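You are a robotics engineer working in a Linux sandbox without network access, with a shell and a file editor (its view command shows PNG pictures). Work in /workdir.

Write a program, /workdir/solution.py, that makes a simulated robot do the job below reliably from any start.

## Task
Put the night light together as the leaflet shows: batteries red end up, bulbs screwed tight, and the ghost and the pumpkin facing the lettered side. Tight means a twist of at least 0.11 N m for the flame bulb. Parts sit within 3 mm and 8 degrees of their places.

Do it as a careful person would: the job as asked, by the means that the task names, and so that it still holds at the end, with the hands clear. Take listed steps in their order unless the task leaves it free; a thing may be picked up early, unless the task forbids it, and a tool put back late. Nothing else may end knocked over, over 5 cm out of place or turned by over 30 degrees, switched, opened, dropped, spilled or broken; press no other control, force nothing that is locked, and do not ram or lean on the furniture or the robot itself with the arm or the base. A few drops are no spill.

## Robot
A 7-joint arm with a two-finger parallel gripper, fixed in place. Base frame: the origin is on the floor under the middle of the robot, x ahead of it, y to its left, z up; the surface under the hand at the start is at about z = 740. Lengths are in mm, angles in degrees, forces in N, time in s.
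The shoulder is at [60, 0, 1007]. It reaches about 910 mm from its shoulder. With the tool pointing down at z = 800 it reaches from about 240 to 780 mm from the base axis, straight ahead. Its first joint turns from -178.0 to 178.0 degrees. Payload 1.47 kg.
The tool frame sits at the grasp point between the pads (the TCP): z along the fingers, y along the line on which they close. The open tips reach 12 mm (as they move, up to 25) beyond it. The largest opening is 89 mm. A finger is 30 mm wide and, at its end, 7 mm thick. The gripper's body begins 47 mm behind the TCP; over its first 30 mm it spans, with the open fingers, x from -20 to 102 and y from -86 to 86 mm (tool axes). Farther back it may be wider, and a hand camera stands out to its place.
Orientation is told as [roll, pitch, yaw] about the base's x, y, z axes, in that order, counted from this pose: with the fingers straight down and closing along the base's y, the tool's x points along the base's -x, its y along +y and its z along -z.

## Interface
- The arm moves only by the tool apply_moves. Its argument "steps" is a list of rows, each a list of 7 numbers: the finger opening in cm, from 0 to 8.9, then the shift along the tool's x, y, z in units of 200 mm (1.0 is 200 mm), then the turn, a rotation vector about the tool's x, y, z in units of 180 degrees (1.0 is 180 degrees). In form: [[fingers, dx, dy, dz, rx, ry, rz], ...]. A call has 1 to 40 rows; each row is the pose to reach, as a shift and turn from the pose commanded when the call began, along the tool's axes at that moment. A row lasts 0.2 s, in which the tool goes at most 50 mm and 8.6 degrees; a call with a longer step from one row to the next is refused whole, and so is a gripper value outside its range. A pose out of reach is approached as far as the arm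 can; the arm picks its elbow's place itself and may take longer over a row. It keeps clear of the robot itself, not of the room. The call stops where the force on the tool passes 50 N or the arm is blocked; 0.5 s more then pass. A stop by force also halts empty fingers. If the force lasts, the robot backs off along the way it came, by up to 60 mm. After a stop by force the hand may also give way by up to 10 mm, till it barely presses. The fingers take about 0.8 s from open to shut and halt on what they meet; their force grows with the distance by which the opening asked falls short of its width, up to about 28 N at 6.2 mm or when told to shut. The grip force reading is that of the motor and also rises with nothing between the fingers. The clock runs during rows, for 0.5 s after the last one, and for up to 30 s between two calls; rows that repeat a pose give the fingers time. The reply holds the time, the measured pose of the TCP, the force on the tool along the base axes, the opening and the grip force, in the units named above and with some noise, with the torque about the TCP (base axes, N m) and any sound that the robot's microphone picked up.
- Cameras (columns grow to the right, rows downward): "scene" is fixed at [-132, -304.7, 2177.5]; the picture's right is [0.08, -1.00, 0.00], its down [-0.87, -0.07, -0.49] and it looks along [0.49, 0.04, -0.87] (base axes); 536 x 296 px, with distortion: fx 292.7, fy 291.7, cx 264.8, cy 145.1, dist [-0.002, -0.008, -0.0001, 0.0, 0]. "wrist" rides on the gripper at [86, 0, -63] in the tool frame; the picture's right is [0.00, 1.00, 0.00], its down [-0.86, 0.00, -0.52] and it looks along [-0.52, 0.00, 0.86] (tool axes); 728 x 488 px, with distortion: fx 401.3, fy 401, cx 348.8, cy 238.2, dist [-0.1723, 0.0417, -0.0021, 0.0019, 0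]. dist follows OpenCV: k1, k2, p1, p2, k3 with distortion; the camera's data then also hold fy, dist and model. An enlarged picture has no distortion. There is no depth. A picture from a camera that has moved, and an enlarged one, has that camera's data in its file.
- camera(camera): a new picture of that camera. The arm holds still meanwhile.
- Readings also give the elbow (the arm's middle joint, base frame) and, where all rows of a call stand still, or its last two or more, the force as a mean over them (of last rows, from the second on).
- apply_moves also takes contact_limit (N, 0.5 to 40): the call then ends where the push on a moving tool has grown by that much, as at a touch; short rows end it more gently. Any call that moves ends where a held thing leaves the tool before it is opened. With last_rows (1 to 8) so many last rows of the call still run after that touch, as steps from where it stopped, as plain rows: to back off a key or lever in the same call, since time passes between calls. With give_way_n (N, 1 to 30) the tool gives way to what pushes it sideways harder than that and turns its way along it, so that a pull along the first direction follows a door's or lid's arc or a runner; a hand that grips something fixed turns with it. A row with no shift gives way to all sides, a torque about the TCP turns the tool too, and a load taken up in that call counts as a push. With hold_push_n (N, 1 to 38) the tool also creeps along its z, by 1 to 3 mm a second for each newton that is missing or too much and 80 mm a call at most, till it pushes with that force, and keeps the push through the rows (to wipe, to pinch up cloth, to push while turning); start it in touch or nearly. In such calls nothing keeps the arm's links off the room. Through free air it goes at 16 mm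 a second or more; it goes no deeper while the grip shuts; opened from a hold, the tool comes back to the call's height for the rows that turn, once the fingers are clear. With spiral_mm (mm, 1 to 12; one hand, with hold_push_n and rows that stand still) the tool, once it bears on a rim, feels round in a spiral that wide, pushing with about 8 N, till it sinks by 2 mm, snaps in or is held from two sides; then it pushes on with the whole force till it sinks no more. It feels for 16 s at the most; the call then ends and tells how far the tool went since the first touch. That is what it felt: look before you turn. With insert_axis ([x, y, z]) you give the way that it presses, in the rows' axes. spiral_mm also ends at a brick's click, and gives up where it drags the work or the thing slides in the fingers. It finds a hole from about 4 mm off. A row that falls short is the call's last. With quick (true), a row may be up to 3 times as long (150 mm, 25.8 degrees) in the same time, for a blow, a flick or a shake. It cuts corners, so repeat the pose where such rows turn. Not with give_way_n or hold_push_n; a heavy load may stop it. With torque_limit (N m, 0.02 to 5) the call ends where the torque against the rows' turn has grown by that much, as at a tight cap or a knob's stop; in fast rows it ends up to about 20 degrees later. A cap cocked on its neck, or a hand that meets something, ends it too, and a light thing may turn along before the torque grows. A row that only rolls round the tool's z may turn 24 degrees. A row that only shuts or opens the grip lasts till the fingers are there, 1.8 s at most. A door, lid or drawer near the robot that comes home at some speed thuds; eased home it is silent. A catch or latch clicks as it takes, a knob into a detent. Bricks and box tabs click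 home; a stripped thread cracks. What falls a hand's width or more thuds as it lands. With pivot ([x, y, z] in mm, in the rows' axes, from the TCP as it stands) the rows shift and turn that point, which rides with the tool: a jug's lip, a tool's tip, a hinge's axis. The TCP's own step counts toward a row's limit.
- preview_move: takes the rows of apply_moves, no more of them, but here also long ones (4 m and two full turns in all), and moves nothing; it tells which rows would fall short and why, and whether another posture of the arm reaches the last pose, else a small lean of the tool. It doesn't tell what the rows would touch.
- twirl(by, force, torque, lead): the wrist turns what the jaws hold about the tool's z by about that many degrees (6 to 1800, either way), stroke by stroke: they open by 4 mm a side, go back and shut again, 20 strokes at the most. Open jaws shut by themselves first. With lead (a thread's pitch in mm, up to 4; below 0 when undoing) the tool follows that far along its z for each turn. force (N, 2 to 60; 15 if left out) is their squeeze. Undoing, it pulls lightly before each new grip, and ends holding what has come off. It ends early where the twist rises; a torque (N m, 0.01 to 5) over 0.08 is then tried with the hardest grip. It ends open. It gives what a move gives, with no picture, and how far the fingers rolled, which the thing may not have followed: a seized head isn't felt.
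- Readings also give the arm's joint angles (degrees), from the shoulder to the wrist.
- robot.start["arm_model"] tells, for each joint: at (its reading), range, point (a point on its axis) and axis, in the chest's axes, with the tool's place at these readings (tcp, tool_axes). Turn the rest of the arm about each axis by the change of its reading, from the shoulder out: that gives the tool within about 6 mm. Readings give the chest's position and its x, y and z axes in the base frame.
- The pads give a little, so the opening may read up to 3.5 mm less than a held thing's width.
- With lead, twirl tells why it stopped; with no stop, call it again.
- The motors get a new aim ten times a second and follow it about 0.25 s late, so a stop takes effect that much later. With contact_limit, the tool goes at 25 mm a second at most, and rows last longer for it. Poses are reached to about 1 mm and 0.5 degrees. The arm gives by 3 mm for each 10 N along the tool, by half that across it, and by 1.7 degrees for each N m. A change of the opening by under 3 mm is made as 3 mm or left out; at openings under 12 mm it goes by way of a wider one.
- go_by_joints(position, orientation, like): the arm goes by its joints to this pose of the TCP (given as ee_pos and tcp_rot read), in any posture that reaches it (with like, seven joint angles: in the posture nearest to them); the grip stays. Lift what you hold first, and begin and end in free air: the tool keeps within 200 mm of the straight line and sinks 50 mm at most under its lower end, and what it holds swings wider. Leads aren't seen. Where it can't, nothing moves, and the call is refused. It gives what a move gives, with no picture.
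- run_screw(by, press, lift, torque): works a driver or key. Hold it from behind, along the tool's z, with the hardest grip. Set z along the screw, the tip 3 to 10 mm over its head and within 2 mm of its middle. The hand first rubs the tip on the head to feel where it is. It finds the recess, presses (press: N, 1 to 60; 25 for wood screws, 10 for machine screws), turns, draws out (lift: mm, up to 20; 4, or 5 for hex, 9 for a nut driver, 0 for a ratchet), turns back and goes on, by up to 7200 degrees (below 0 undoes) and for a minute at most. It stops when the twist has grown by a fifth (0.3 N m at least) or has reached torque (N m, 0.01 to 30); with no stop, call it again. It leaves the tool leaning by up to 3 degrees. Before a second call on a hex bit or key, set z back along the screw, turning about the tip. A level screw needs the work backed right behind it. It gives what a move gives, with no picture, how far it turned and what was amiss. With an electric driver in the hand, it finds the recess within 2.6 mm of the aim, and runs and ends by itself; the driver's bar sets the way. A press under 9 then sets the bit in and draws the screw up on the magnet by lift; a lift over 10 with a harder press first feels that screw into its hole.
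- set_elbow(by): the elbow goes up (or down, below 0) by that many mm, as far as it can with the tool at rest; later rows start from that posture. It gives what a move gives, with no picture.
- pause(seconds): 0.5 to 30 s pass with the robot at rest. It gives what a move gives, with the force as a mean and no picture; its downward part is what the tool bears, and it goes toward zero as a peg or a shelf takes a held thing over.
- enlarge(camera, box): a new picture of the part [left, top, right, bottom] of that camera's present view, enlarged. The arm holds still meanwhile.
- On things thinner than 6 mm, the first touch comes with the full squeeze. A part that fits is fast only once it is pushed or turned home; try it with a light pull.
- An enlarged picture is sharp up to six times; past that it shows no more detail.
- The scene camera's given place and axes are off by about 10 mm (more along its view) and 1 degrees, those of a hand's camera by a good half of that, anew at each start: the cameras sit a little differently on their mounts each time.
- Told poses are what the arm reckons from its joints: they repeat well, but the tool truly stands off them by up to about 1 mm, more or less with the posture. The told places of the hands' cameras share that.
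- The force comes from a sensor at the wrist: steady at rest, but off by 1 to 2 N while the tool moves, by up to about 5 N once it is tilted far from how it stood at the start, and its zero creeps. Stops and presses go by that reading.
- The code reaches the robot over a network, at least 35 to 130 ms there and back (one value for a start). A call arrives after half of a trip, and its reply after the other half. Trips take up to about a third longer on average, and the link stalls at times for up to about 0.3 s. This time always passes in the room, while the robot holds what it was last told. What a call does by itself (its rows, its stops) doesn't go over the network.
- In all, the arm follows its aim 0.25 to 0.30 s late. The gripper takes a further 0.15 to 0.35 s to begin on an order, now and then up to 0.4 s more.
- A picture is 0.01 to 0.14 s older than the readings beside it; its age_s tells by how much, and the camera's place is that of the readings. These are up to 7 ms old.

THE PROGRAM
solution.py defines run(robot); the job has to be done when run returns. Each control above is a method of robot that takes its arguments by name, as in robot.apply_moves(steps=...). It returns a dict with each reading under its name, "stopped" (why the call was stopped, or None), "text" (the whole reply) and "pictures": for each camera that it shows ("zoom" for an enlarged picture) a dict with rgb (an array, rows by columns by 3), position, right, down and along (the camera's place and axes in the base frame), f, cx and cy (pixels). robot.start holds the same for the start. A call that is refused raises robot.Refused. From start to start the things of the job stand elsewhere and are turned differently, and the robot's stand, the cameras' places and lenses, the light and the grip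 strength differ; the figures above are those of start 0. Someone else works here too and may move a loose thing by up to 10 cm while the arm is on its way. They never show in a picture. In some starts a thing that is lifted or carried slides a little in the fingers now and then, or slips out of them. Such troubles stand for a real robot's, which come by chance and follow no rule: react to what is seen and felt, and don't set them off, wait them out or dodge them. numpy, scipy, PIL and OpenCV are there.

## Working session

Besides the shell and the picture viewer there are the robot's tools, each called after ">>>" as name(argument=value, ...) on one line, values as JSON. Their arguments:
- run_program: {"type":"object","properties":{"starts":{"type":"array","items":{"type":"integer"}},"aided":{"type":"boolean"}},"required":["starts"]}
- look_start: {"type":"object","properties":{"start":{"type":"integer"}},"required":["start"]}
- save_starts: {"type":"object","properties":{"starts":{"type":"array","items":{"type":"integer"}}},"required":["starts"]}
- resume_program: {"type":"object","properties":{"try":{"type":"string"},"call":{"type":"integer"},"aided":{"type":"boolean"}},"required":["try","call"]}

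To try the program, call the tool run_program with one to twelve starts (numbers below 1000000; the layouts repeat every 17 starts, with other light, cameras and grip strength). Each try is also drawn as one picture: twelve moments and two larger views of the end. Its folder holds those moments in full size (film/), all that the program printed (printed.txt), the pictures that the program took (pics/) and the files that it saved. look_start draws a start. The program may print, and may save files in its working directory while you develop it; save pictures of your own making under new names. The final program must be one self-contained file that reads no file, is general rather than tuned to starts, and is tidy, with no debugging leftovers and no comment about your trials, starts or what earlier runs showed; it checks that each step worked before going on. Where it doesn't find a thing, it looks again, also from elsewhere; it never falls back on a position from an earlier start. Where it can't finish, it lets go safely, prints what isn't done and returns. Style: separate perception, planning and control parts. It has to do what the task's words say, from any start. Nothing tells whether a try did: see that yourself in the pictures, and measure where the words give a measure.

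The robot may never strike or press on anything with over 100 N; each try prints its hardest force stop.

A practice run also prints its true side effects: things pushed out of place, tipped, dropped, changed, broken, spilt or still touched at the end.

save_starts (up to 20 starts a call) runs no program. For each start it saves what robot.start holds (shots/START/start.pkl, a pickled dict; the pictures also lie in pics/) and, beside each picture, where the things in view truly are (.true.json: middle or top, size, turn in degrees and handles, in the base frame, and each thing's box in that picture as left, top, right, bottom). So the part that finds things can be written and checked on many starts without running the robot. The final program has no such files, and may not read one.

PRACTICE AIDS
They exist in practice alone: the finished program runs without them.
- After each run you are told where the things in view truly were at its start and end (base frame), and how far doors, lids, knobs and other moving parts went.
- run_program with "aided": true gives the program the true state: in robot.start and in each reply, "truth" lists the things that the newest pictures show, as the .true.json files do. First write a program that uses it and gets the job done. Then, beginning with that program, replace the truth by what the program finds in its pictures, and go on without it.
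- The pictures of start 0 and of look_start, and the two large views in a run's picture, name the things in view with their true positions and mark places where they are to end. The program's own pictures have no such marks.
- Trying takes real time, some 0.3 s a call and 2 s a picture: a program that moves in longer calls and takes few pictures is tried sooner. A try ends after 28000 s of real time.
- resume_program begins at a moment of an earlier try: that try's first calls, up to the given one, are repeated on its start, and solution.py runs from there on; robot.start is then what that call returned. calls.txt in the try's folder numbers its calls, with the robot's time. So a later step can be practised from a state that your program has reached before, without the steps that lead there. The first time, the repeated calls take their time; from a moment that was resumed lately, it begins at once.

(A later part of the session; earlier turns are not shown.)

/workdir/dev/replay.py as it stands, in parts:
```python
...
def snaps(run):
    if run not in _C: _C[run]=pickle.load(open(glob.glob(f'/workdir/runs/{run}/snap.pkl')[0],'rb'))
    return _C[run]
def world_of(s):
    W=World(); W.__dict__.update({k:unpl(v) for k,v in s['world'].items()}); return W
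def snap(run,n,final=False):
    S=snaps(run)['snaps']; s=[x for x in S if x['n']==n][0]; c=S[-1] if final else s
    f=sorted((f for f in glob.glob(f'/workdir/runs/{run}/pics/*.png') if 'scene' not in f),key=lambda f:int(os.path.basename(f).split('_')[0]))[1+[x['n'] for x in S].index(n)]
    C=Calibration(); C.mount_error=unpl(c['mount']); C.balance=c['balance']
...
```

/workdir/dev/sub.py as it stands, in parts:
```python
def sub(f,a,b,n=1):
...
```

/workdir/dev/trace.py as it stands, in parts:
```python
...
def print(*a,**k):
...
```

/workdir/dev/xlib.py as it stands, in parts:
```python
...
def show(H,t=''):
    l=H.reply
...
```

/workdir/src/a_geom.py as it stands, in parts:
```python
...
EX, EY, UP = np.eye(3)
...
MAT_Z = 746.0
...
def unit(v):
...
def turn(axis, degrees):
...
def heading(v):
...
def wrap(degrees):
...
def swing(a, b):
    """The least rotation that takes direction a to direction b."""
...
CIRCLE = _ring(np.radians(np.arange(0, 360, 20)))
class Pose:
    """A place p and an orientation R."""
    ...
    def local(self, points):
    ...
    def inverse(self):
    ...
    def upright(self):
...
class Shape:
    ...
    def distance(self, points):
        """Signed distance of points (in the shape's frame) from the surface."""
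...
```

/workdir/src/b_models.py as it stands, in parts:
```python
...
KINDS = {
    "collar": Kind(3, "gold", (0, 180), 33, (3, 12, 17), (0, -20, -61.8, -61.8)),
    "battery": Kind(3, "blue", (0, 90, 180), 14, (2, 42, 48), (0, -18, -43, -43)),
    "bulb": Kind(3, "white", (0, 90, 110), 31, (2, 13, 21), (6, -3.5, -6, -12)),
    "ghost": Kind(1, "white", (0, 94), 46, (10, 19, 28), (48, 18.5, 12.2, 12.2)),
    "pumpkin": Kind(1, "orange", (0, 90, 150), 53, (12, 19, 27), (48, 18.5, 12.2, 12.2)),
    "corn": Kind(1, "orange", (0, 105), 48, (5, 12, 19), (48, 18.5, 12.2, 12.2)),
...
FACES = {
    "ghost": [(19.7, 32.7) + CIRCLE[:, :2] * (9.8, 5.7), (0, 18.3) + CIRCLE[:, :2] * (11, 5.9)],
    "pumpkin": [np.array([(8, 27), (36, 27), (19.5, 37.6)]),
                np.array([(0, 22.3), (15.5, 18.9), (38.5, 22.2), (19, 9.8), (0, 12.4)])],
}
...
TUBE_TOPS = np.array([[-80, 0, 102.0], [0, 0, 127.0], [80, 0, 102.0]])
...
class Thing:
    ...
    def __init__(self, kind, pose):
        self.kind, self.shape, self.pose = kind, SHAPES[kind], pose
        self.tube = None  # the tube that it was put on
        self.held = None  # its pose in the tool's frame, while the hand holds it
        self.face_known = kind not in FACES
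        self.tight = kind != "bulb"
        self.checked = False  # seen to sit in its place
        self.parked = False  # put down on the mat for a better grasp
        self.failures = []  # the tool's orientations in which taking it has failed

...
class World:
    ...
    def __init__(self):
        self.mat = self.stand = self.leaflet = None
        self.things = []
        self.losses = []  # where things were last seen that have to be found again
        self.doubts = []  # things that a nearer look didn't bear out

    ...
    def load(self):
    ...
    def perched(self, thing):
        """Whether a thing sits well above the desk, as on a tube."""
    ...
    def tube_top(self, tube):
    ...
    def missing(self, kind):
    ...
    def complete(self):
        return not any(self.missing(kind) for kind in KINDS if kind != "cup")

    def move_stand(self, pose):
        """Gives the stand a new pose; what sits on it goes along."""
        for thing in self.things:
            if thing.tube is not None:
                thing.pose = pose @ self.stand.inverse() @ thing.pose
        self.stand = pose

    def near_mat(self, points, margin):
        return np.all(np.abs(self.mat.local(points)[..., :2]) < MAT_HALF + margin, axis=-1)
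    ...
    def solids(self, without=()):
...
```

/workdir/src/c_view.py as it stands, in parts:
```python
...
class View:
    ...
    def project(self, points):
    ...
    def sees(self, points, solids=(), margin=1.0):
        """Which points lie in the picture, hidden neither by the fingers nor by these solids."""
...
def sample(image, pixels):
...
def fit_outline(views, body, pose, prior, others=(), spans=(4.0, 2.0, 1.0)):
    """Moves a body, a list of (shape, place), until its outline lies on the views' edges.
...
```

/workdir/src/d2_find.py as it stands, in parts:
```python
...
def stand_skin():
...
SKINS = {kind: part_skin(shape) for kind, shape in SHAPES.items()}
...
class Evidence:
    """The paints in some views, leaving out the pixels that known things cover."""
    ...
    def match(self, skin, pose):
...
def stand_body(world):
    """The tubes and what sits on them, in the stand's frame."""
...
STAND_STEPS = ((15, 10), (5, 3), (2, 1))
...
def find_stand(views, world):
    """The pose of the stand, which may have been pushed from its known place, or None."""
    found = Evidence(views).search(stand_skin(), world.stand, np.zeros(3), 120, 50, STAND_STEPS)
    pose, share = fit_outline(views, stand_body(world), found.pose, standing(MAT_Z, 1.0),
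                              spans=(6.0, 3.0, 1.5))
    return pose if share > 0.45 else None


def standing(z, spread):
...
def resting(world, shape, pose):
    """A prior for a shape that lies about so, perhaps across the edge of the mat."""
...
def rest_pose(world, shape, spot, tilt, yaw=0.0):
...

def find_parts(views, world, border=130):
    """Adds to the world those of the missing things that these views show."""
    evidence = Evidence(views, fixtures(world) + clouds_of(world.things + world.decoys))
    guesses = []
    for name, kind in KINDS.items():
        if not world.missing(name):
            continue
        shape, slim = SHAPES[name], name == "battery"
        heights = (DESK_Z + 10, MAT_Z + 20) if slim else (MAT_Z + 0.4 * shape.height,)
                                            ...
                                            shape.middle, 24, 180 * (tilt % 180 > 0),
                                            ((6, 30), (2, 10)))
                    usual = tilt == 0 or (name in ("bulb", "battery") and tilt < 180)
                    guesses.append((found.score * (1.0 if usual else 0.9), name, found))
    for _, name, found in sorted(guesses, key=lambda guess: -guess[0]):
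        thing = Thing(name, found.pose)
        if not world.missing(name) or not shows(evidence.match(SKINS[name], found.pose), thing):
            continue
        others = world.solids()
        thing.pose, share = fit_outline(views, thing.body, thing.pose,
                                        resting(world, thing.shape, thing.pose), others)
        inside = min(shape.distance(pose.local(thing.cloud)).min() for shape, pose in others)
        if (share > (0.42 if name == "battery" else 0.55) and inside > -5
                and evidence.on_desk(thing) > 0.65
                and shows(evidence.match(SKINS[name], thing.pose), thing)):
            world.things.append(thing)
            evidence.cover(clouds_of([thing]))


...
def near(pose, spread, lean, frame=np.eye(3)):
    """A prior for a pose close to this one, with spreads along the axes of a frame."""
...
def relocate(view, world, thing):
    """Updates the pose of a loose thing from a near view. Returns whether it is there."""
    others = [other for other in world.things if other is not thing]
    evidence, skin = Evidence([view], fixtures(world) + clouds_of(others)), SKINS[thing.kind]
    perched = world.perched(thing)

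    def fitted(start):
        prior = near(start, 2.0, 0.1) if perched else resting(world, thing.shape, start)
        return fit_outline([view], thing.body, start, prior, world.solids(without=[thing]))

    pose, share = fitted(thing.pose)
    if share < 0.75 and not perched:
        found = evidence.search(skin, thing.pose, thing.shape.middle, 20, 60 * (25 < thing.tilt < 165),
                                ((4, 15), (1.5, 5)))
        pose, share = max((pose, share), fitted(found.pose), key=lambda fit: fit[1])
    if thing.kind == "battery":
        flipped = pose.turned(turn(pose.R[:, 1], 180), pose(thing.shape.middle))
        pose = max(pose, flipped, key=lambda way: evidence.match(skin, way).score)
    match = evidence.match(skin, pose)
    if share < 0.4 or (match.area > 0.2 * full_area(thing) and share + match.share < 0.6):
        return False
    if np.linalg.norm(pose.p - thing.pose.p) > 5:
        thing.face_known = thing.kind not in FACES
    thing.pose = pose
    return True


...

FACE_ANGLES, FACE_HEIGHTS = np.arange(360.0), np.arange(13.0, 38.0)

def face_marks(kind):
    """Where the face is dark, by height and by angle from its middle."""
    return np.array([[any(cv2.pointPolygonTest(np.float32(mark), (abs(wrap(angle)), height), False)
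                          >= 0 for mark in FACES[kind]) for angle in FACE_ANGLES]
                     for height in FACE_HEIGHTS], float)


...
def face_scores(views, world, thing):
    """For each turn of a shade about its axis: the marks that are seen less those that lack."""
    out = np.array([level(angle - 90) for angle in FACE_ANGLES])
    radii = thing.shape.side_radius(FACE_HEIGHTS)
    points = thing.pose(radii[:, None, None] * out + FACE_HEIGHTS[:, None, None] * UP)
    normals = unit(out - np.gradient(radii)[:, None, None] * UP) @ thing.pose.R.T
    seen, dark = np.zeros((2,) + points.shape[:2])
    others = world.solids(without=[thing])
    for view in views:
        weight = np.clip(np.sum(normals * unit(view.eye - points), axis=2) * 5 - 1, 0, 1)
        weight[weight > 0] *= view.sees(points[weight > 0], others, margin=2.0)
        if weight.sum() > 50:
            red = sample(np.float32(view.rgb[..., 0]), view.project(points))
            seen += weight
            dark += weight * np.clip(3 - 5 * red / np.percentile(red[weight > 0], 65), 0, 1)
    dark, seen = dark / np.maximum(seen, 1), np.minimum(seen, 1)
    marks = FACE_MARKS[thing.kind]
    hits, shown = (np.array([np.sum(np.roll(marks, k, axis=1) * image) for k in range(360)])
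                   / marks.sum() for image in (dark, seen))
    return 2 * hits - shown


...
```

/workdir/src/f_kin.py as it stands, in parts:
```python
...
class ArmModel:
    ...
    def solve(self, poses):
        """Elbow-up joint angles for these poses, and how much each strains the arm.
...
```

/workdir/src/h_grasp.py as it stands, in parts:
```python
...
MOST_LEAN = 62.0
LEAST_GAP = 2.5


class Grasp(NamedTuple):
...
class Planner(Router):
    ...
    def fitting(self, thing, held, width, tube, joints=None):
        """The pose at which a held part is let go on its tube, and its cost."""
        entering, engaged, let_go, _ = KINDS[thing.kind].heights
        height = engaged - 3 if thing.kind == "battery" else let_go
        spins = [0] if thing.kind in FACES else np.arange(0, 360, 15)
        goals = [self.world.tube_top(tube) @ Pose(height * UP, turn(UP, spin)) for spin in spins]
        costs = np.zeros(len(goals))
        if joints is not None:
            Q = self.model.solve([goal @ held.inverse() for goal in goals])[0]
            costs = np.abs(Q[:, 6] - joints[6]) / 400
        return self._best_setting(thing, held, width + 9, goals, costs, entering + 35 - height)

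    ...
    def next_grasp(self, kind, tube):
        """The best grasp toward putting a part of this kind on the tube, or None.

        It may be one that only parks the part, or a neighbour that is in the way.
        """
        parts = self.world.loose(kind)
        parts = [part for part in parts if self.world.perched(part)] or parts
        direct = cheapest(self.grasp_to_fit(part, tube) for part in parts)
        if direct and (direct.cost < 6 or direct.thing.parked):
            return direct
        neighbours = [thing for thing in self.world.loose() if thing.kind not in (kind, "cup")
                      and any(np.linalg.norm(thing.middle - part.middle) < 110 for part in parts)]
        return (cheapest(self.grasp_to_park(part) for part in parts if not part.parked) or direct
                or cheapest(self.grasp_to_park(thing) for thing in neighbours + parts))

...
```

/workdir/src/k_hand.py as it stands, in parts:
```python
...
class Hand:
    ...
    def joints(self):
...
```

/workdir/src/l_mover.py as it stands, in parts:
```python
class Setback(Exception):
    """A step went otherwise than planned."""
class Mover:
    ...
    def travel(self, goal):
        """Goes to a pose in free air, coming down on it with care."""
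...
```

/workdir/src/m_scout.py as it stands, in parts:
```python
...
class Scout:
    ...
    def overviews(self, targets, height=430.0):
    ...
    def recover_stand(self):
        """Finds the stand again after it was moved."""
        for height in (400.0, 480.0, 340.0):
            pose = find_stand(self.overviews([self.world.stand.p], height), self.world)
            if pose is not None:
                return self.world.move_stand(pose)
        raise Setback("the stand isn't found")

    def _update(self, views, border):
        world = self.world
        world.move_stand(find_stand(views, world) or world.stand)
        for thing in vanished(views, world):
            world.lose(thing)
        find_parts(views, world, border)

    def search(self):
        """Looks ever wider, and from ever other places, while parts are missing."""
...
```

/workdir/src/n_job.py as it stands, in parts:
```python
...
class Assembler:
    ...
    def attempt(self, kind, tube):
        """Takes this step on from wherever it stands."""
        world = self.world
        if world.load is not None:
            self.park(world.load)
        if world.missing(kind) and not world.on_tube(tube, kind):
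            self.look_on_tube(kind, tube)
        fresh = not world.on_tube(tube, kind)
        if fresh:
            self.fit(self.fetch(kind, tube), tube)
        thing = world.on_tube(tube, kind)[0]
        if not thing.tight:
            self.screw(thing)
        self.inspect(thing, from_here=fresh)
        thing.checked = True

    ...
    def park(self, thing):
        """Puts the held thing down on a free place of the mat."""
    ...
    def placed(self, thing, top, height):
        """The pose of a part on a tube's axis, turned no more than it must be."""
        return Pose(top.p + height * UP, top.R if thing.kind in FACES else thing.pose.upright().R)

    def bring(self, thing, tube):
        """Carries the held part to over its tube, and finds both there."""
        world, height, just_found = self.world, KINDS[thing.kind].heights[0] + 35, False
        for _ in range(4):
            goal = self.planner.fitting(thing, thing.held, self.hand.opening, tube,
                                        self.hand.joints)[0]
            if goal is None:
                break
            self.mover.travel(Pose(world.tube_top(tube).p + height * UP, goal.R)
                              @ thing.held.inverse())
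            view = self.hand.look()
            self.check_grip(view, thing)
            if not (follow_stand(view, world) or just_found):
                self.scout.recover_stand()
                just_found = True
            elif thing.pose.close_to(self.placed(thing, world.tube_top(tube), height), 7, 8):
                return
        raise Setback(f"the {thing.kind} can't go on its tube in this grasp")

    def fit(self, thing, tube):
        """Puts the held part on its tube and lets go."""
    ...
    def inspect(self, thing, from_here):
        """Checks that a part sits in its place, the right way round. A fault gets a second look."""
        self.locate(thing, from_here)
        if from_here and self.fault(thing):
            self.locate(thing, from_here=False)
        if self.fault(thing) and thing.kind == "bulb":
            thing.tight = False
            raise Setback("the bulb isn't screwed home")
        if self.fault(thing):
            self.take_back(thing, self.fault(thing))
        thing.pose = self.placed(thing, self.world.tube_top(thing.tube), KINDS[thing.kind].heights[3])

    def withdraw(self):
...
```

```bash
cd /workdir; cat dev/sub.py; cat > /tmp/e.py <<'E'
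exec(open('/workdir/dev/sub.py').read())
sub('b_models.py','(0, 90, 150), 53','(0, 90, 140), 53')
sub('b_models.py','''        self.tight = kind != "bulb"
''','''        self.spin = 0.0  # by which a face is knowingly put on wrong, to be turned afterwards
        self.tight = kind != "bulb"
''')
sub('b_models.py','''        self.things = []
        self.losses''','''        self.stand_lost = False
        self.things = []
        self.losses''')
sub('b_models.py','''        return not any(self.missing(kind) for kind in KINDS if kind != "cup")''',
'''        return not self.stand_lost and not any(self.missing(k) for k in KINDS if k != "cup")''')
sub('b_models.py','''        self.stand = pose

''','''        self.stand, self.stand_lost = pose, False

''')
# faces
sub('d2_find.py','''FACE_ANGLES, FACE_HEIGHTS = np.arange(360.0), np.arange(13.0, 38.0)''','''FACE_ANGLES, FACE_HEIGHTS = np.arange(360.0), np.arange(4.0, 45.0)
FACE_BAND = (FACE_HEIGHTS >= 13) & (FACE_HEIGHTS < 38)''')
sub('d2_find.py','''                     for height in FACE_HEIGHTS], float)''','''                     for height in FACE_HEIGHTS[FACE_BAND]], float)''')
sub('d2_find.py','''        if weight.sum() > 50:
            red = sample(np.float32(view.rgb[..., 0]), view.project(points))
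            seen += weight
            dark += weight * np.clip(3 - 5 * red / np.percentile(red[weight > 0], 65), 0, 1)
    dark, seen = dark / np.maximum(seen, 1), np.minimum(seen, 1)
''','''        if weight[FACE_BAND].sum() > 50:
            red = sample(np.float32(view.rgb[..., 0]), view.project(points)) * (weight > 0)
            usual = np.percentile(red[FACE_BAND][weight[FACE_BAND] > 0], 65)
            unmarked = np.minimum(cv2.dilate(red, np.ones((21, 5))), usual) + 1
            seen += weight
            dark += weight * np.clip(3 - 5 * red / unmarked, 0, 1)
    dark, seen = (dark / np.maximum(seen, 1))[FACE_BAND], np.minimum(seen, 1)[FACE_BAND]
''')
# the pumpkin
sub('d2_find.py','''def find_parts(views, world, border=130):''','''def fit_resting(views, world, thing, start):
    return fit_outline(views, thing.body, start, resting(world, thing.shape, start),
                       world.solids(without=[thing]))


def hollowness(view, pose):
    """How much darker than its rim the hole in a shade's foot looks, where it would show."""
    if pose.axis @ unit(pose.p - view.eye) < 0.15 or not view.sees(pose.p[None])[0]:
        return 0.0
    hole, rim = (np.median(sample(np.float32(view.rgb[..., 0]), view.project(pose([r * CIRCLE]))))
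                 for r in (7, 14))
    return min(0.9 - hole / (rim + 1), 0.3)


def fit_pumpkin(evidence, world, thing):
    """As it is nearly a ball, every way in which the pumpkin may lie is tried."""
    skin, shape = SKINS[thing.kind], thing.shape
    lies = [rest_pose(world, shape, thing.middle, tilt, yaw) for tilt in KINDS[thing.kind].rests
            for yaw in range(0, 360 if tilt else 1, 30)]
    starts = [evidence.search(skin, lie, shape.middle, 20, 0, ((4, 1), (1.5, 1))).pose
              for lie in lies]
    pose, share = max((fit_resting(evidence.views, world, thing, start) for start in starts),
                      key=lambda fit: fit[1] + evidence.match(skin, fit[0]).share
                      + np.mean([hollowness(view, fit[0]) for view in evidence.views]))
    return Pose(pose.p, swing(thing.pose.axis, pose.axis) @ thing.pose.R), share


def find_parts(views, world, border=130):''')
sub('d2_find.py','''        others = world.solids()
        thing.pose, share = fit_outline(views, thing.body, thing.pose,
                                        resting(world, thing.shape, thing.pose), others)
        inside = min(shape.distance(pose.local(thing.cloud)).min() for shape, pose in others)
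''','''        thing.pose, share = fit_resting(views, world, thing, thing.pose)
        if name == "pumpkin" and (share < 0.75 or thing.tilt > 25):
            thing.pose, share = fit_pumpkin(evidence, world, thing)
        inside = min(shape.distance(pose.local(thing.cloud)).min()
                     for shape, pose in world.solids())
''')
sub('d2_find.py','''    perched = world.perched(thing)

    def fitted(start):
        prior = near(start, 2.0, 0.1) if perched else resting(world, thing.shape, start)
        return fit_outline([view], thing.body, start, prior, world.solids(without=[thing]))

    pose, share = fitted(thing.pose)
    if share < 0.75 and not perched:
        found = evidence.search(skin, thing.pose, thing.shape.middle, 20, 60 * (25 < thing.tilt < 165),
                                ((4, 15), (1.5, 5)))
        pose, share = max((pose, share), fitted(found.pose), key=lambda fit: fit[1])
''','''    if world.perched(thing):
        pose, share = fit_outline([view], thing.body, thing.pose, near(thing.pose, 2.0, 0.1),
                                  world.solids(without=[thing]))
    else:
        pose, share = fit_resting([view], world, thing, thing.pose)
        if thing.kind == "pumpkin" and (share < 0.75 or thing.tilt > 25):
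            pose, share = fit_pumpkin(evidence, world, thing)
        elif share < 0.75:
            found = evidence.search(skin, thing.pose, thing.shape.middle, 20,
                                    60 * (25 < thing.tilt < 165), ((4, 15), (1.5, 5)))
            pose, share = max((pose, share), fit_resting([view], world, thing, found.pose),
                              key=lambda fit: fit[1])
''')
# the stand
sub('d2_find.py','''    found = Evidence(views).search(stand_skin(), world.stand, np.zeros(3), 120, 50, STAND_STEPS)
    pose, share = fit_outline(views, stand_body(world), found.pose, standing(MAT_Z, 1.0),
                              spans=(6.0, 3.0, 1.5))
    return pose if share > 0.45 else None
''','''    skin, load = stand_skin(), [world.load] if world.load else []
    evidence = Evidence(views, [thing.cloud for thing in load])
    found = evidence.search(skin, world.stand, np.zeros(3), 120, 50, STAND_STEPS)
    pose, share = fit_outline(views, stand_body(world), found.pose, standing(MAT_Z, 1.0),
                              [(thing.shape, thing.pose) for thing in load], (6.0, 3.0, 1.5))
    in_sight = np.any([view.sees(pose(TUBE_TOPS)) & (sample(np.float32(free), view.project(pose([TUBE_TOPS])))[0] > 0)
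                       for view, free in zip(views, evidence.free)], axis=0)
    return pose if share > 0.5 and in_sight.sum() > 1 else None
''')
sub('m_scout.py','''        """Finds the stand again after it was moved."""
        for height in (400.0, 480.0, 340.0):
            pose = find_stand(self.overviews([self.world.stand.p], height), self.world)
            if pose is not None:
                return self.world.move_stand(pose)
        raise Setback("the stand isn't found")
''','''        """Finds the stand again after it was moved, looking past the fingers and their load."""
        world = self.world
        for aside in ((0, -140, 0), (-230, -50, 0), (230, -50, 0), (0, 0, 0)):
            views = self.overviews([world.stand.p + world.mat.R @ aside], 450.0)
            pose = find_stand(views, world) if views else None
            if pose is not None:
                return world.move_stand(pose)
        world.stand_lost = True
        raise Setback("the stand isn't found")
''')
sub('m_scout.py','''        world.move_stand(find_stand(views, world) or world.stand)
''','''        stand = find_stand(views, world)
        if stand is not None:
            world.move_stand(stand)
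''')
sub('n_job.py','''            self.park(world.load)
        if world.missing(kind) and''','''            self.park(world.load)
        if world.stand_lost:
            self.scout.search()
        if world.missing(kind) and''')
# any spin
sub('h_grasp.py','''        """The pose at which a held part is let go on its tube, and its cost."""''','''        """The pose at which a held part is let go on its tube, and its cost.

        As a last resort a face goes on the wrong way round; it stands upright at least then.
        """''')
sub('h_grasp.py','''        spins = [0] if thing.kind in FACES else np.arange(0, 360, 15)
''','''        spins = np.arange(0, 360, 30 if thing.kind in FACES else 15)
''')
sub('h_grasp.py','''        costs = np.zeros(len(goals))
        if joints is not None:
            Q = self.model.solve([goal @ held.inverse() for goal in goals])[0]
            costs = np.abs(Q[:, 6] - joints[6]) / 400
''','''        costs = (spins > 0) * (DETOUR + 2.0 if thing.kind in FACES else 0.0)
        if joints is not None:
            Q = self.model.solve([goal @ held.inverse() for goal in goals])[0]
            costs += np.abs(Q[:, 6] - joints[6]) / 400
''')
sub('h_grasp.py','direct.cost < 6 or','direct.cost < DETOUR or')
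sub('h_grasp.py','''LEAST_GAP = 2.5
''','''LEAST_GAP = 2.5
DETOUR = 6.0  # the cost from which it pays to put a part down and take it anew
''')
sub('n_job.py','''        return Pose(top.p + height * UP, top.R if thing.kind in FACES else thing.pose.upright().R)
''','''        R = top.R @ turn(UP, thing.spin) if thing.kind in FACES else thing.pose.upright().R
        return Pose(top.p + height * UP, R)
''')
sub('n_job.py','''                break
            self.mover.travel(Pose(world''','''                break
            thing.spin = heading(world.stand.R.T @ goal.R @ EX)
            self.mover.travel(Pose(world''')
sub('n_job.py','''        thing.pose = self.placed(thing, self.world.tube_top(thing.tube), KINDS[thing.kind].heights[3])
''','''        seat = self.world.tube_top(thing.tube)(KINDS[thing.kind].heights[3] * UP)
        thing.pose = Pose(seat, thing.pose.upright().R)
''')
E
python3 /tmp/e.py; cat src/e_calib.py src/f_kin.py src/g_plan.py; cat dev/t_stress.py
```

```text
def sub(f,a,b,n=1):
    f='/workdir/src/'+f; s=open(f).read(); assert s.count(a)>=1,(f,a); open(f,'w').write(s.replace(a,b) if n==0 else s.replace(a,b,n))
def matched_rays(views):
    """For each pair of views, the rays (in their cameras' frames) to features seen in both."""
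    sift, matcher, features = cv2.SIFT_create(900, contrastThreshold=0.015), cv2.BFMatcher(), []
    for view in views:
        keys, looks = sift.detectAndCompute(cv2.cvtColor(view.rgb, cv2.COLOR_RGB2GRAY), None)
        if len(keys) > 20:
            rays = view.directions(np.array([key.pt for key in keys]) - 0.25)
            free = ~view.behind_fingers(view.camera(400 * rays), margin=4.0)
            features.append((view, rays[free], looks[free]))
    for i, (a, rays_a, looks_a) in enumerate(features):
        for b, rays_b, looks_b in features[:i]:
            pairs = [(m.queryIdx, m.trainIdx) for m, n in matcher.knnMatch(looks_a, looks_b, k=2)
                     if m.distance < 0.7 * n.distance]
            if len(pairs) > 10 and np.linalg.norm(a.eye - b.eye) > 20:
                yield a, b, rays_a[[m for m, _ in pairs]], rays_b[[n for _, n in pairs]]


def small_pose(x):
    return Pose(x[:3], Rotation.from_rotvec(x[3:6], degrees=True).as_matrix())


def ray_gaps(pairs, mount_error):
    """By how many pixels the matched rays pass each other."""
    gaps = [np.zeros(0)]
    for a, b, rays_a, rays_b in pairs:
        first, second = a.told @ mount_error, b.told @ mount_error
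        base, rays_b = unit(second.p - first.p), rays_b @ second.R.T
        normal_a, normal_b = np.cross(base, rays_a @ first.R.T), np.cross(base, rays_b)
        gaps.append(a.f[0] * np.sum(normal_a * rays_b, axis=1)
                    / np.sqrt(np.sum(normal_a ** 2 + normal_b ** 2, axis=1)))
    return np.concatenate(gaps)


def calibrate(views, world):
    """Finds how the camera sits on its mount, and refines the pose of the stand with it.

    The rays to matched features have to meet, and the tubes, whose height is known,
    have to fit their outlines. Returns the share of these that found an edge.
    """
    pairs, calibration, stand = list(matched_rays(views)), views[0].calibration, world.stand
    x = np.zeros(9)

    def stand_at(x):
        return Pose([*(stand.p[:2] + x[6:8]), MAT_Z], turn(UP, heading(stand.R[:, 0]) + x[8]))

    def feature_misfit(x, scale):
        gaps = ray_gaps(pairs, small_pose(x)) / scale
        softened = np.sign(gaps) * np.sqrt(np.log1p(gaps ** 2))
        return np.r_[softened * np.sqrt(15 / (len(gaps) + 15)), x / [6, 6, 6, 1, 1, 1, 20, 20, 10]]

    def apparent(x, view):
        return view.camera @ (view.told @ small_pose(x)).inverse() @ stand_at(x)

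    def outline_misfit(x, targets):
        return np.concatenate([weight * np.sum((apparent(x, view)(e.points) - target) * e.across, 1)
                               for view, e, target, weight in targets])

    x = least_squares(feature_misfit, x, args=(3.0,), x_scale="jac").x
    for span in (12.0, 7.0, 4.0, 2.0, 1.2):
        calibration.mount_error = small_pose(x)
        edges = [(view, Edges(view, STAND_BODY, stand_at(x), (), 1.3 * span)) for view in views]
        edges = [(view, e) for view, e in edges if len(e.points)]
        for spread in span * np.array([1, 0.7, 0.5, 0.35]) if edges else ():
            targets = []
            for view, e in edges:
                gaps, weight = e.match(apparent(x, view), spread)
                weight *= 100 / (len(gaps) + 100) / (0.4 ** 2 + e.pixel ** 2 + 0.1 * spread ** 2)
                targets.append((view, e, apparent(x, view)(e.points) + gaps[:, None] * e.across,
                                np.sqrt(weight)))
            x = least_squares(lambda x: np.r_[feature_misfit(x, 1.0), outline_misfit(x, targets)],
                              x, x_scale="jac", max_nfev=4).x
    calibration.mount_error, world.stand = small_pose(x), stand_at(x)
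    fixed = near(world.stand, 0.1, 0.001)
    return fit_outline(views, STAND_BODY, world.stand, fixed, spans=(1.5,))[1]


# =============================================================================
# Planning
# =============================================================================

class ArmModel:
    """Kinematics of the arm, for many poses at once."""

    def __init__(self, start):
        model, chest = start["arm_model"], np.array(start["chest position"])
        self.home = np.array(model["at"], float)
        self.limits = np.array(model["range"], float)
        self.points = np.array(model["point"]) + chest
        self.axes = unit(model["axis"])
        self.tool = Pose(np.array(model["tcp"]) + chest,
                         Rotation.from_matrix(np.array(model["tool_axes"]).T).as_matrix())
        self.shoulder = self.points[0]

    def forward(self, Q):
        """Tool places and orientations, and each joint's point and axis."""
        R, t = np.tile(np.eye(3), (len(Q), 1, 1)), np.zeros((len(Q), 3))
        points, axes = [], []
        for point, axis, angle in zip(self.points, self.axes, np.radians(Q - self.home).T):
            points.append(R @ point + t)
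            axes.append(R @ axis)
            K = np.cross(np.eye(3), axis)
            R = R @ (np.eye(3) + np.sin(angle)[:, None, None] * K
                     + (1 - np.cos(angle))[:, None, None] * (K @ K))
            t = points[-1] - R @ point
        return R @ self.tool.p + t, R @ self.tool.R, np.stack(points, 1), np.stack(axes, 1)

    def solve(self, poses):
        """Elbow-up joint angles for these poses, and how much each strains the arm.

        The strain is infinite where the pose is out of reach. The last joint may come out
        a little beyond its range: the arm makes that up by swinging its elbow.
        """
        p, R = np.array([x.p for x in poses]), np.array([x.R for x in poses])
        out = p - 247 * R[:, :, 2] - self.shoulder
        Q = np.tile([0.0, 10, 0, 100, 0, 60, 0], (len(p), 1))
        Q[:, 0] = np.degrees(np.arctan2(out[:, 1], out[:, 0]))
        spin = np.swapaxes(self.forward(Q)[1], 1, 2) @ R
        Q[:, 6] = np.degrees(np.arctan2(spin[:, 1, 0] - spin[:, 0, 1],
                                        spin[:, 0, 0] + spin[:, 1, 1]))
        low, high = self.limits[:, 0] + 6, self.limits[:, 1] - 6
        low[3], low[6], high[6] = 30, -720, 720
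        for i in range(45):
            tip, frame, points, axes = self.forward(Q)
            error = np.c_[p - tip, 200 * Rotation.from_matrix(
                R @ np.swapaxes(frame, 1, 2)).as_rotvec()]
            J = np.concatenate([np.cross(axes, tip[:, None] - points), 200 * axes], 2)
            inverse = J @ np.linalg.inv(np.swapaxes(J, 1, 2) @ J + 100 * np.eye(6))
            relax = -np.radians(Q) * [0, 0, 0.4, 0, 0.1, 0, 0] * (i < 33)
            wanted = error - np.einsum("nji,nj->ni", J, relax)
            step = np.degrees(relax + np.einsum("nij,nj->ni", inverse, wanted))
            step *= 15 / np.maximum(np.abs(step).max(axis=1, keepdims=True), 15)
            Q = np.clip(Q + step, low, high)
        Q[:, 6] = wrap(Q[:, 6])
        strain = (np.maximum(48 - Q[:, 3], 0) / 12 + np.maximum(Q[:, 3] - 150, 0) / 12
                  + (np.maximum(np.abs(Q[:, 6]) - 135, 0) / 25) ** 2
                  + np.maximum(np.abs(Q[:, 4]) - 45, 0) / 30 + np.maximum(12 - Q[:, 5], 0) / 40)
        return Q, np.where(np.linalg.norm(error, axis=1) > 1, np.inf, strain)


CORNERS = grid_points([0, 0.5, 1], [0, 1], [0, 1])


def hand_points(opening):
    low, high = hand_boxes(opening)
    return (low[:, None] + CORNERS * (high - low)[:, None]).reshape(-1, 3)


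def hand_gap(tool, opening, cloud, most=40.0):
    """The distance from the hand to the nearest of these points, up to a limit."""
    points, (lows, highs) = tool.local(cloud), hand_boxes(opening)
    points = points[np.all((points > lows.min(0) - most) & (points < highs.max(0) + most), axis=1)]
    for low, high in zip(lows, highs):
        close = points[np.all((points > low - most) & (points < high + most), axis=1)]
        if len(close):
            most = min(most, box_distance(close, low, high).min())
    return most


def by_cost(costs):
    """The indices of the finite costs, cheapest first."""
    return np.argsort(costs)[:np.isfinite(costs).sum()]


def approach(tool):
    """The way by which the hand comes to a grasp and leaves it."""
    return unit(UP - 1.5 * tool.axis)


class Router:
    """Finds viewpoints and ways that the arm reaches and that touch nothing."""

    def __init__(self, model, world, mount):
        self.model, self.world, self.mount = model, world, mount

    def floor_gap(self, tool, opening):
        points = tool(hand_points(opening))
        return (points[:, 2] - self.world.support(points, slack=4.0)).min()

    def arm_gap(self, joints, cloud):
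        """The room that the wrist and the forearm have."""
        points = self.model.forward(joints[None])[2][0]
        balls = np.vstack([np.linspace(points[3], points[5], 8), np.linspace(points[5], points[6], 4)])
        tall = cloud[cloud[:, 2] > balls[:, 2].min() - 100][::3]
        nearest = np.linalg.norm(tall[:, None] - balls, axis=2).min() if len(tall) else np.inf
        return min(nearest, balls[:, 2].min() - MAT_Z) - 60

    def ceiling(self):
        """The height above which the hand passes over the stand and all parts."""
        if self.world.stand is None:
            return DESK_Z + LEAFLET_TOP[2] + 20
        tops = [pose(shape.cloud)[:, 2].max() for shape, pose in self.world.solids()]
        return max(tops + [MAT_Z + TUBE_TOPS[1, 2]]) + 15

    def _overhead(self, pose, points, ceiling):
        """This pose, raised over the ceiling and drawn back from the leaflet."""
        pose = pose.shifted(max(0.0, ceiling - pose(points)[:, 2].min()) * UP)
        leaflet = self.world.leaflet
        if leaflet is not None:
            x, y, z = leaflet.local(pose(points)).T
            beside = (np.abs(x) < LEAFLET_HALF_WIDTH + 60) & (z < LEAFLET_TOP[2] + 40)
            if beside.any():
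                excess = (y - z * LEAFLET_TOP[1] / LEAFLET_TOP[2])[beside].max() + 35
                pose = pose.shifted(-max(0.0, excess) * leaflet.R[:, 1])
        return pose

    def within_reach(self, pose):
        inward = unit((self.model.shoulder - pose.p) * [1, 1, 0])
        options = [pose.shifted(d * inward) for d in (0, 15, 30, 50, 75, 105, 140, -30, -60)]
        Q, strain = self.model.solve(options)
        best = np.argmin(np.where(np.isfinite(strain), np.arange(len(options)), 99))
        return options[best], Q[best]

    def aloft(self, pose):
        """This orientation, high over the leaflet and near the robot, with its joint angles."""
        outward = (pose.p - 150 * pose.axis - self.model.shoulder) * [1, 1, 0]
        wrist = self.model.shoulder + unit(outward) * np.clip(np.linalg.norm(outward), 360, 460)
        place = [*(wrist + 150 * pose.axis)[:2], DESK_Z + LEAFLET_TOP[2] + 90]
        return self.within_reach(Pose(place, pose.R))

    def route(self, start, joints, goal, opening, load):
        """Waypoints up, over everything, to above the goal, and the joint angles there."""
        points, ceiling = np.vstack([hand_points(opening), load]), self.ceiling()
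        first, q_first = self.within_reach(self._overhead(start, points, ceiling))
        last, q_last = self.within_reach(self._overhead(goal, points, ceiling))
        roll = self.model.solve([goal])[0][0, 6]
        q_first[6] = joints[6] + wrap(q_first[6] - joints[6])
        q_last[6] = roll + wrap(q_last[6] - roll)
        count = 1 + int(max(np.linalg.norm(last.p - first.p) / 34,
                            np.abs(q_last - q_first).max() / 7))
        t = np.arange(1, count + 1)[:, None] / count
        frames = self.model.forward(q_first + t * (q_last - q_first))[1]
        way = [self._overhead(Pose(p, R), points, ceiling)
               for p, R in zip(first.p + t * (last.p - first.p), frames)]
        return [first] + way[:-1] + [last], q_last

    def tool_for_view(self, target, azimuth, elevation, distance, roll=0.0):
        """The tool pose from which the camera looks at the target toward this azimuth."""
        along = turn(level(azimuth + 90), elevation) @ level(azimuth)
        right = turn(along, roll) @ level(azimuth + 90)
        camera = Pose(target - distance * along, np.array([right, np.cross(along, right), along]).T)
        return camera @ self.mount.inverse()

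    def best_free(self, tools, costs, joints, opening=89.0, room=20.0):
        """The cheapest of these tool poses that is in reach and in free air, or None."""
        Q, strain = self.model.solve(tools)
        total = np.asarray(costs) + strain + np.abs(Q[:, 6] - joints[6]) / 400
        cloud = self.world.obstacles()
        lowest = self.ceiling() - MAT_Z if self.world.stand is None else 50
        for i in by_cost(total):
            if min(hand_gap(tools[i], opening, cloud), self.arm_gap(Q[i], cloud),
                   self.floor_gap(tools[i], opening) - lowest) > room:
                return tools[i]
        return None

    def overview(self, target, joints, height=430.0):
        """A pose from which the camera looks about straight down on the target."""
        outward = heading(target - self.model.shoulder)
        facing = outward if self.world.mat is None else heading(self.world.mat.R[:, 1])
        options = [(elevation, less, twist) for elevation in (88, 78, 68, 58)
                   for less in (0, 50, 100) for twist in (0, 25, -25, 50, -50)]
        tools = [self.tool_for_view(target, outward, elevation, height - less,
                                    180 + twist + wrap(outward - facing))
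                 for elevation, less, twist in options]
        return self.best_free(tools, [(90 - elevation) / 20 + less / 60 + abs(twist) / 25
                                      for elevation, less, twist in options], joints)

    def close_view(self, target, joints, azimuth=None, elevation=50.0, distance=210.0):
        """A pose for a near look at the target, toward about this azimuth if one is given."""
        outward = heading(target - self.model.shoulder)
        options = [(az, el, roll) for el in (elevation, elevation + 12, elevation + 24)
                   for az in (np.arange(0, 360, 30) + outward + 15 if azimuth is None
                              else azimuth + np.array([0, 15, -15, 30, -30, 45, -45]))
                   for roll in (0, 35, -35, 80, -80, 180)]
        tools = [self.tool_for_view(target, az, el, distance, roll) for az, el, roll in options]
        costs = [(0 if azimuth is None else abs(az - azimuth) / 20) + (el - elevation) / 12
                 + (angle_between(tool.axis, -UP) / 45) ** 2
                 for (az, el, _), tool in zip(options, tools)]
        return self.best_free(tools, costs, joints)

    def calibration_views(self, joints):
        """Poses about the stand that differ in roll, lean and height."""
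        middle = self.world.stand([0, 0, 110])
        outward = heading(middle - self.model.shoulder)
        for roll, lean, height, back in ((35, 0, 150, 40), (110, 0, 110, 0), (180, 25, 190, 20),
                                         (250, 0, 110, 0), (290, 20, 140, 0)):
            tools = [Pose(middle + height * UP - (back + more) * level(outward),
                          turn(UP, outward + roll + twist) @ turn(EY, lean) @ TOOL_DOWN)
                     for more in (0, 30, 60, 120) for twist in (0, 15, -15)]
            tool = self.best_free(tools, np.arange(len(tools)) / 10, joints, room=30.0)
            if tool is not None:
                yield tool


exec(open('/workdir/dev/replay.py').read())
import time
ST=pickle.load(open('/workdir/shots/0/start.pkl','rb')); MODEL=ArmModel(ST); MOUNT=planner('014_start10',World()).mount
LAYS=[(501,204,-45,71,13,-87),(515,236,-46,-24,92,18),(431,275,-45,10,-112,-15),(402,-206,-90,-62,113,2),(449,-110,-90,0,60,0),(395,310,-45,0,61,0),(449,-210,-90,-15,109,-11),(439,-107,-91,-7,-112,24),(436,270,-45,0,59,0),(431,275,-45,-42,66,-8),(474,310,-44,-26,106,172),(463,232,-45,-33,92,-163),(542,229,-43,27,92,161),(399,-210,-90,0,60,0),(325,381,-45,-1,60,0)]
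XR={'collar':(-440,40),'battery':(-480,70),'bulb':(80,490),'ghost':(250,510),'pumpkin':(-30,210),'corn':(240,420)}
def layout(seed):
    g=np.random.default_rng(seed); a=LAYS[g.integers(len(LAYS))]; b=LAYS[g.integers(len(LAYS))]; W=World()
    W.mat=Pose([a[0],a[1],MAT_Z],turn(UP,a[2])); W.stand=W.mat@Pose([b[3],b[4],0],turn(UP,b[5]+g.uniform(-8,8)))
    W.leaflet=W.mat@Pose([g.uniform(-70,30),g.uniform(205,228),-6],turn(UP,g.uniform(-8,8)))
    for k in range(3):
        p=W.mat([-250-60*k,90,0]); W.things.append(Thing('cup',Pose(p)))
    for kind,(lo,hi) in XR.items():
        for _ in range(KINDS[kind].count):
            while True:
                p=W.mat([g.uniform(lo,hi),g.uniform(-120,200),0]); tilt=90 if kind=='bulb' or (kind=='battery' and g.random()<.25) else 0
                t=Thing(kind,rest_pose(W,SHAPES[kind],p,tilt,g.uniform(0,360))); t.face_known=True
                if np.ptp(W.support(t.cloud,2))>0 or np.hypot(*p[:2])>915 or np.hypot(*p[:2])<290: continue
                c=W.obstacles(); c=c[c[:,2]<800]
                if W.leaflet.local(t.cloud)[:,1].max()>0 and abs(W.leaflet.local(p)[0])<240: continue
                if np.linalg.norm(c[:,None,:2]-t.cloud[None,::9,:2],axis=2).min()>12 and plate_distance(W.stand.local(t.cloud)).min()>8: break
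            W.things.append(t)
    return W
def simulate(W):
    PL=Planner(MODEL,W,MOUNT); o=[]
    for kind,tube in STEPS:
        for n in range(5):
            t0=time.time(); g=PL.next_grasp(kind,tube); dt=time.time()-t0
            if g is None: o.append(f'STUCK {kind}{tube} '+str([(W.mat.local(t.middle)[:2].round().tolist(),round(np.hypot(*t.middle[:2])),round(t.tilt)) for t in W.loose(kind)])); W.things.remove(W.loose(kind)[0]); break
            t=g.thing
            if g.cost>9 or t.kind!=kind or g.skew or dt>25: o.append(f'{kind}{tube}:{t.kind} {"fit" if g.fitting else "park"} c{g.cost:.0f} s{g.skew} {dt:.0f}s')
            if g.fitting:
                t.tube=tube; t.pose=W.tube_top(tube)@Pose(KINDS[kind].heights[3]*UP)
                if kind=='bulb' and PL.screwing(t,np.zeros(7)) is None: o.append('NOSCREW')
                if kind in FACES and PL.close_view(t.middle,np.zeros(7),heading(W.stand.R[:,1])) is None: o.append('NOVIEW')
                break
            t.pose=PL.parking(t,g.held,g.width)[0]; t.parked=True
        else: o.append(f'LOOP {kind}{tube}'); W.things.remove(W.loose(kind)[0])
    return o
if len(sys.argv)>2:
    for seed in eval(sys.argv[2]) if sys.argv[1]=='l' else range(*map(int,sys.argv[1:])):
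        t0=time.time(); W=layout(seed); print(seed,simulate(W),'%.0fs'%(time.time()-t0),flush=True)
```

```bash
cd /workdir; export OMP_NUM_THREADS=1 OPENBLAS_NUM_THREADS=1; cat > /tmp/s.py <<'E'
exec(open('/workdir/dev/replay.py').read())
import re
ims=[]
for run in sorted(glob.glob('/workdir/runs/024_*')+glob.glob('/workdir/runs/01[89]_*')):
    r=os.path.basename(run)
    try: S=snaps(r)['snaps']
    except Exception: continue
    ns=[int(l.split()[0]) for l in open(run+'/dev.log') if 'find_stand 1 ' in l]
    true=world_of(snaps(r)['states'][0]).stand
    for n in ns[:7]:
        v,W=snap(r,n); load=[W.load] if W.load else []
        ev=Evidence([v],[t.cloud for t in load]); f=ev.search(stand_skin(),W.stand,np.zeros(3),120,50,STAND_STEPS)
        p,s=fit_outline([v],stand_body(W),f.pose,standing(MAT_Z,1.0),[(t.shape,t.pose) for t in load],(6.,3.,1.5))
        m=ev.match(stand_skin(),p)
        print(r,n,[t.kind for t in load],'share %.2f skin %.2f area %.0f'%(s,m.share,m.area),'err',(p.p-true.p).round(),round(wrap(heading(p.R[:,0])-heading(true.R[:,0]))))
E
python3 /tmp/s.py; grep -c "stand False" runs/01[5-9]*/dev.log | grep -v ":0"
```

```text
runs/018_start24/dev.log:4Traceback (most recent call last):
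  File "/tmp/s.py", line 9, in <module>
    true=world_of(snaps(r)['states'][0]).stand
                  ~~~~~~~~~~~~~~~~~~^^^
IndexError: list index out of range
```

```bash
cd /workdir; export OMP_NUM_THREADS=1 OPENBLAS_NUM_THREADS=1; sed -i 's/try: S=snaps(r)\[.snaps.\]/try: S=snaps(r)["states"][0]/' /tmp/s.py; python3 /tmp/s.py; grep -B3 -A6 "stand False" runs/018_start24/dev.log | cut -c1-150 | head -30
```

```text
018_start24 216 ['bulb'] share 0.52 skin 0.22 area 24862 err [0. 0. 0.] 0
018_start24 223 ['bulb'] share 0.66 skin 0.14 area 25014 err [ 1. -0.  2.] 0
018_start24 230 ['bulb'] share 0.65 skin 0.13 area 25153 err [ 1. -1.  2.] 0
018_start24 237 ['bulb'] share 0.65 skin 0.14 area 24730 err [ 1. -1.  2.] 0
024_start211 93 ['collar'] share 0.85 skin 0.41 area 25363 err [-1. -1.  0.] 0
024_start211 197 ['battery'] share 0.73 skin 0.16 area 26273 err [ 0. -0.  0.] 0
024_start211 227 ['battery'] share 0.78 skin 0.23 area 23404 err [ 0. -1. -0.] 0
024_start211 1016 ['ghost'] share 0.73 skin 0.14 area 25788 err [-0. -0.  0.] 0
024_start215 185 ['battery'] share 0.83 skin 0.26 area 25024 err [1. 0. 0.] 0
024_start215 657 ['ghost'] share 0.74 skin 0.17 area 24110 err [-0. -0. -0.] 0
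024_start215 707 ['corn'] share 0.79 skin 0.27 area 21806 err [ 1. -0.  0.] -1
024_start218 80 ['collar'] share 0.17 skin 0.10 area 25661 err [139. 132.  -0.] 31
024_start218 82 ['collar'] share 0.93 skin 0.24 area 7421 err [1. 0. 0.] 1
024_start218 84 ['collar'] share 0.15 skin 0.15 area 25354 err [127. 138.   0.] 20
024_start218 109 ['collar'] share 0.21 skin 0.08 area 25600 err [152. 116.  -0.] 21
024_start218 111 ['collar'] share 0.95 skin 0.19 area 5833 err [-1. -0.  0.] 2
024_start218 113 ['collar'] share 0.15 skin 0.07 area 25209 err [120. 155.   0.] 11
024_start218 137 ['collar'] share 0.24 skin 0.12 area 25707 err [129. 144.   1.] 23
024_start228 311 ['battery'] share 0.67 skin 0.24 area 24678 err [-0. -1.  1.] 0
024_start228 369 ['bulb'] share 0.70 skin 0.21 area 26160 err [ 0. -0.  1.] 0
024_start228 592 ['ghost'] share 0.69 skin 0.24 area 19259 err [ 0. -1.  1.] 0
024_start228 594 ['ghost'] share 0.70 skin 0.25 area 21092 err [-0. -0.  0.] 0
024_start228 1785 ['corn'] share 0.66 skin 0.16 area 25262 err [-0. -0.  1.] 0
024_start229 96 ['collar'] share 0.99 skin 0.39 area 23527 err [ 1.  1. -0.] 0
024_start229 128 ['collar'] share 0.86 skin 0.41 area 18329 err [0. 0. 0.] 0
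024_start229 309 ['bulb'] share 0.74 skin 0.20 area 25204 err [1. 1. 0.] 0
024_start229 675 ['corn'] share 0.71 skin 0.18 area 23939 err [ 2.  1. -1.] -1
024_start246 77 ['collar'] share 0.16 skin 0.37 area 10917 err [-67.  -1.   0.] 21
024_start246 79 ['collar'] share 0.03 skin 0.69 area 9770 err [-72.  -7.  -0.] 45
024_start246 111 ['collar'] share 1.00 skin 0.44 area 26247 err [ 0. -0.  1.] 0
024_start246 267 ['battery'] share 0.77 skin 0.18 area 23878 err [1. 0. 1.] 0
024_start268 61 ['collar'] share 0.82 skin 0.48 area 13173 err [-0.  0. -0.] 0
024_start268 156 ['battery'] share 0.83 skin 0.19 area 17048 err [1. 1. 2.] 0
024_start268 463 ['corn'] share 0.90 skin 0.12 area 17142 err [1. 0. 0.] 0
024_start268 557 ['pumpkin'] share 0.84 skin 0.05 area 23048 err [0. 1. 1.] 0
024_start31 78 ['collar'] share 0.89 skin 0.30 area 26222 err [-0.  0.  0.] 0
024_start31 582 ['bulb'] share 0.78 skin 0.06 area 26295 err [-0.  0.  1.] 0
 204   386s  relocate bulb True 1.0 [2.1 0.8 2. ] err [-0.4 -1.4  1.6] tilt 90/90
 208   395s  grip 30.8 27.4 [0.  0.6 0.4] [-58.1  25.4   9.4 126.2  70.9  -2.1 -75.4]
 213   407s  in_hand True 0.92 [ 0.1 -1.3  2. ] 0.4
 213   407s  stand False 0.51 [0. 0. 0.]
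 216   414s  find_stand 1 0.66 (array([ 559.5, -194.4,  748. ]), np.float64(-101.1))
 220   424s  in_hand True 0.93 [-0.4 -0.  -0.3] 0.1
 220   424s  stand False 0.4 [0. 0. 0.]
 223   432s  find_stand 1 0.66 (array([ 559.4, -194.4,  748. ]), np.float64(-101.0))
 227   442s  in_hand True 0.91 [0.  0.3 0.2] 0.3
 227   442s  stand False 0.31 [0. 0. 0.]
 230   449s  find_stand 1 0.66 (array([ 559.4, -194.6,  747.9]), np.float64(-101.0))
 234   459s  in_hand True 0.9 [ 0.3 -0.4 -0.3] 0.1
 234   459s  stand False 0.4 [0. 0. 0.]
 237   466s  find_stand 1 0.66 (array([ 559.3, -194.7,  748.5]), np.float64(-101.0))
 237   466s PRINT bulb, left tube: the bulb can't go on its tube in this grasp
 237   466s STEP bulb 0 real 826 cpu 60
 241   478s  in_hand True 0.9 [ 0.8  1.8 -0.8] 0.5
 244   482s   stop apply_moves stopped in row 10: the force on the tool changed by as much as was asked; the commanded po [0.0, 0.4, 0.7] 
 247   490s GRASP bulb 0 ('bulb', 'fit', 'cost 2.9 skew 0 lean 40 pitch 50', array([ 338.3, -448.4,  762.9]))
```

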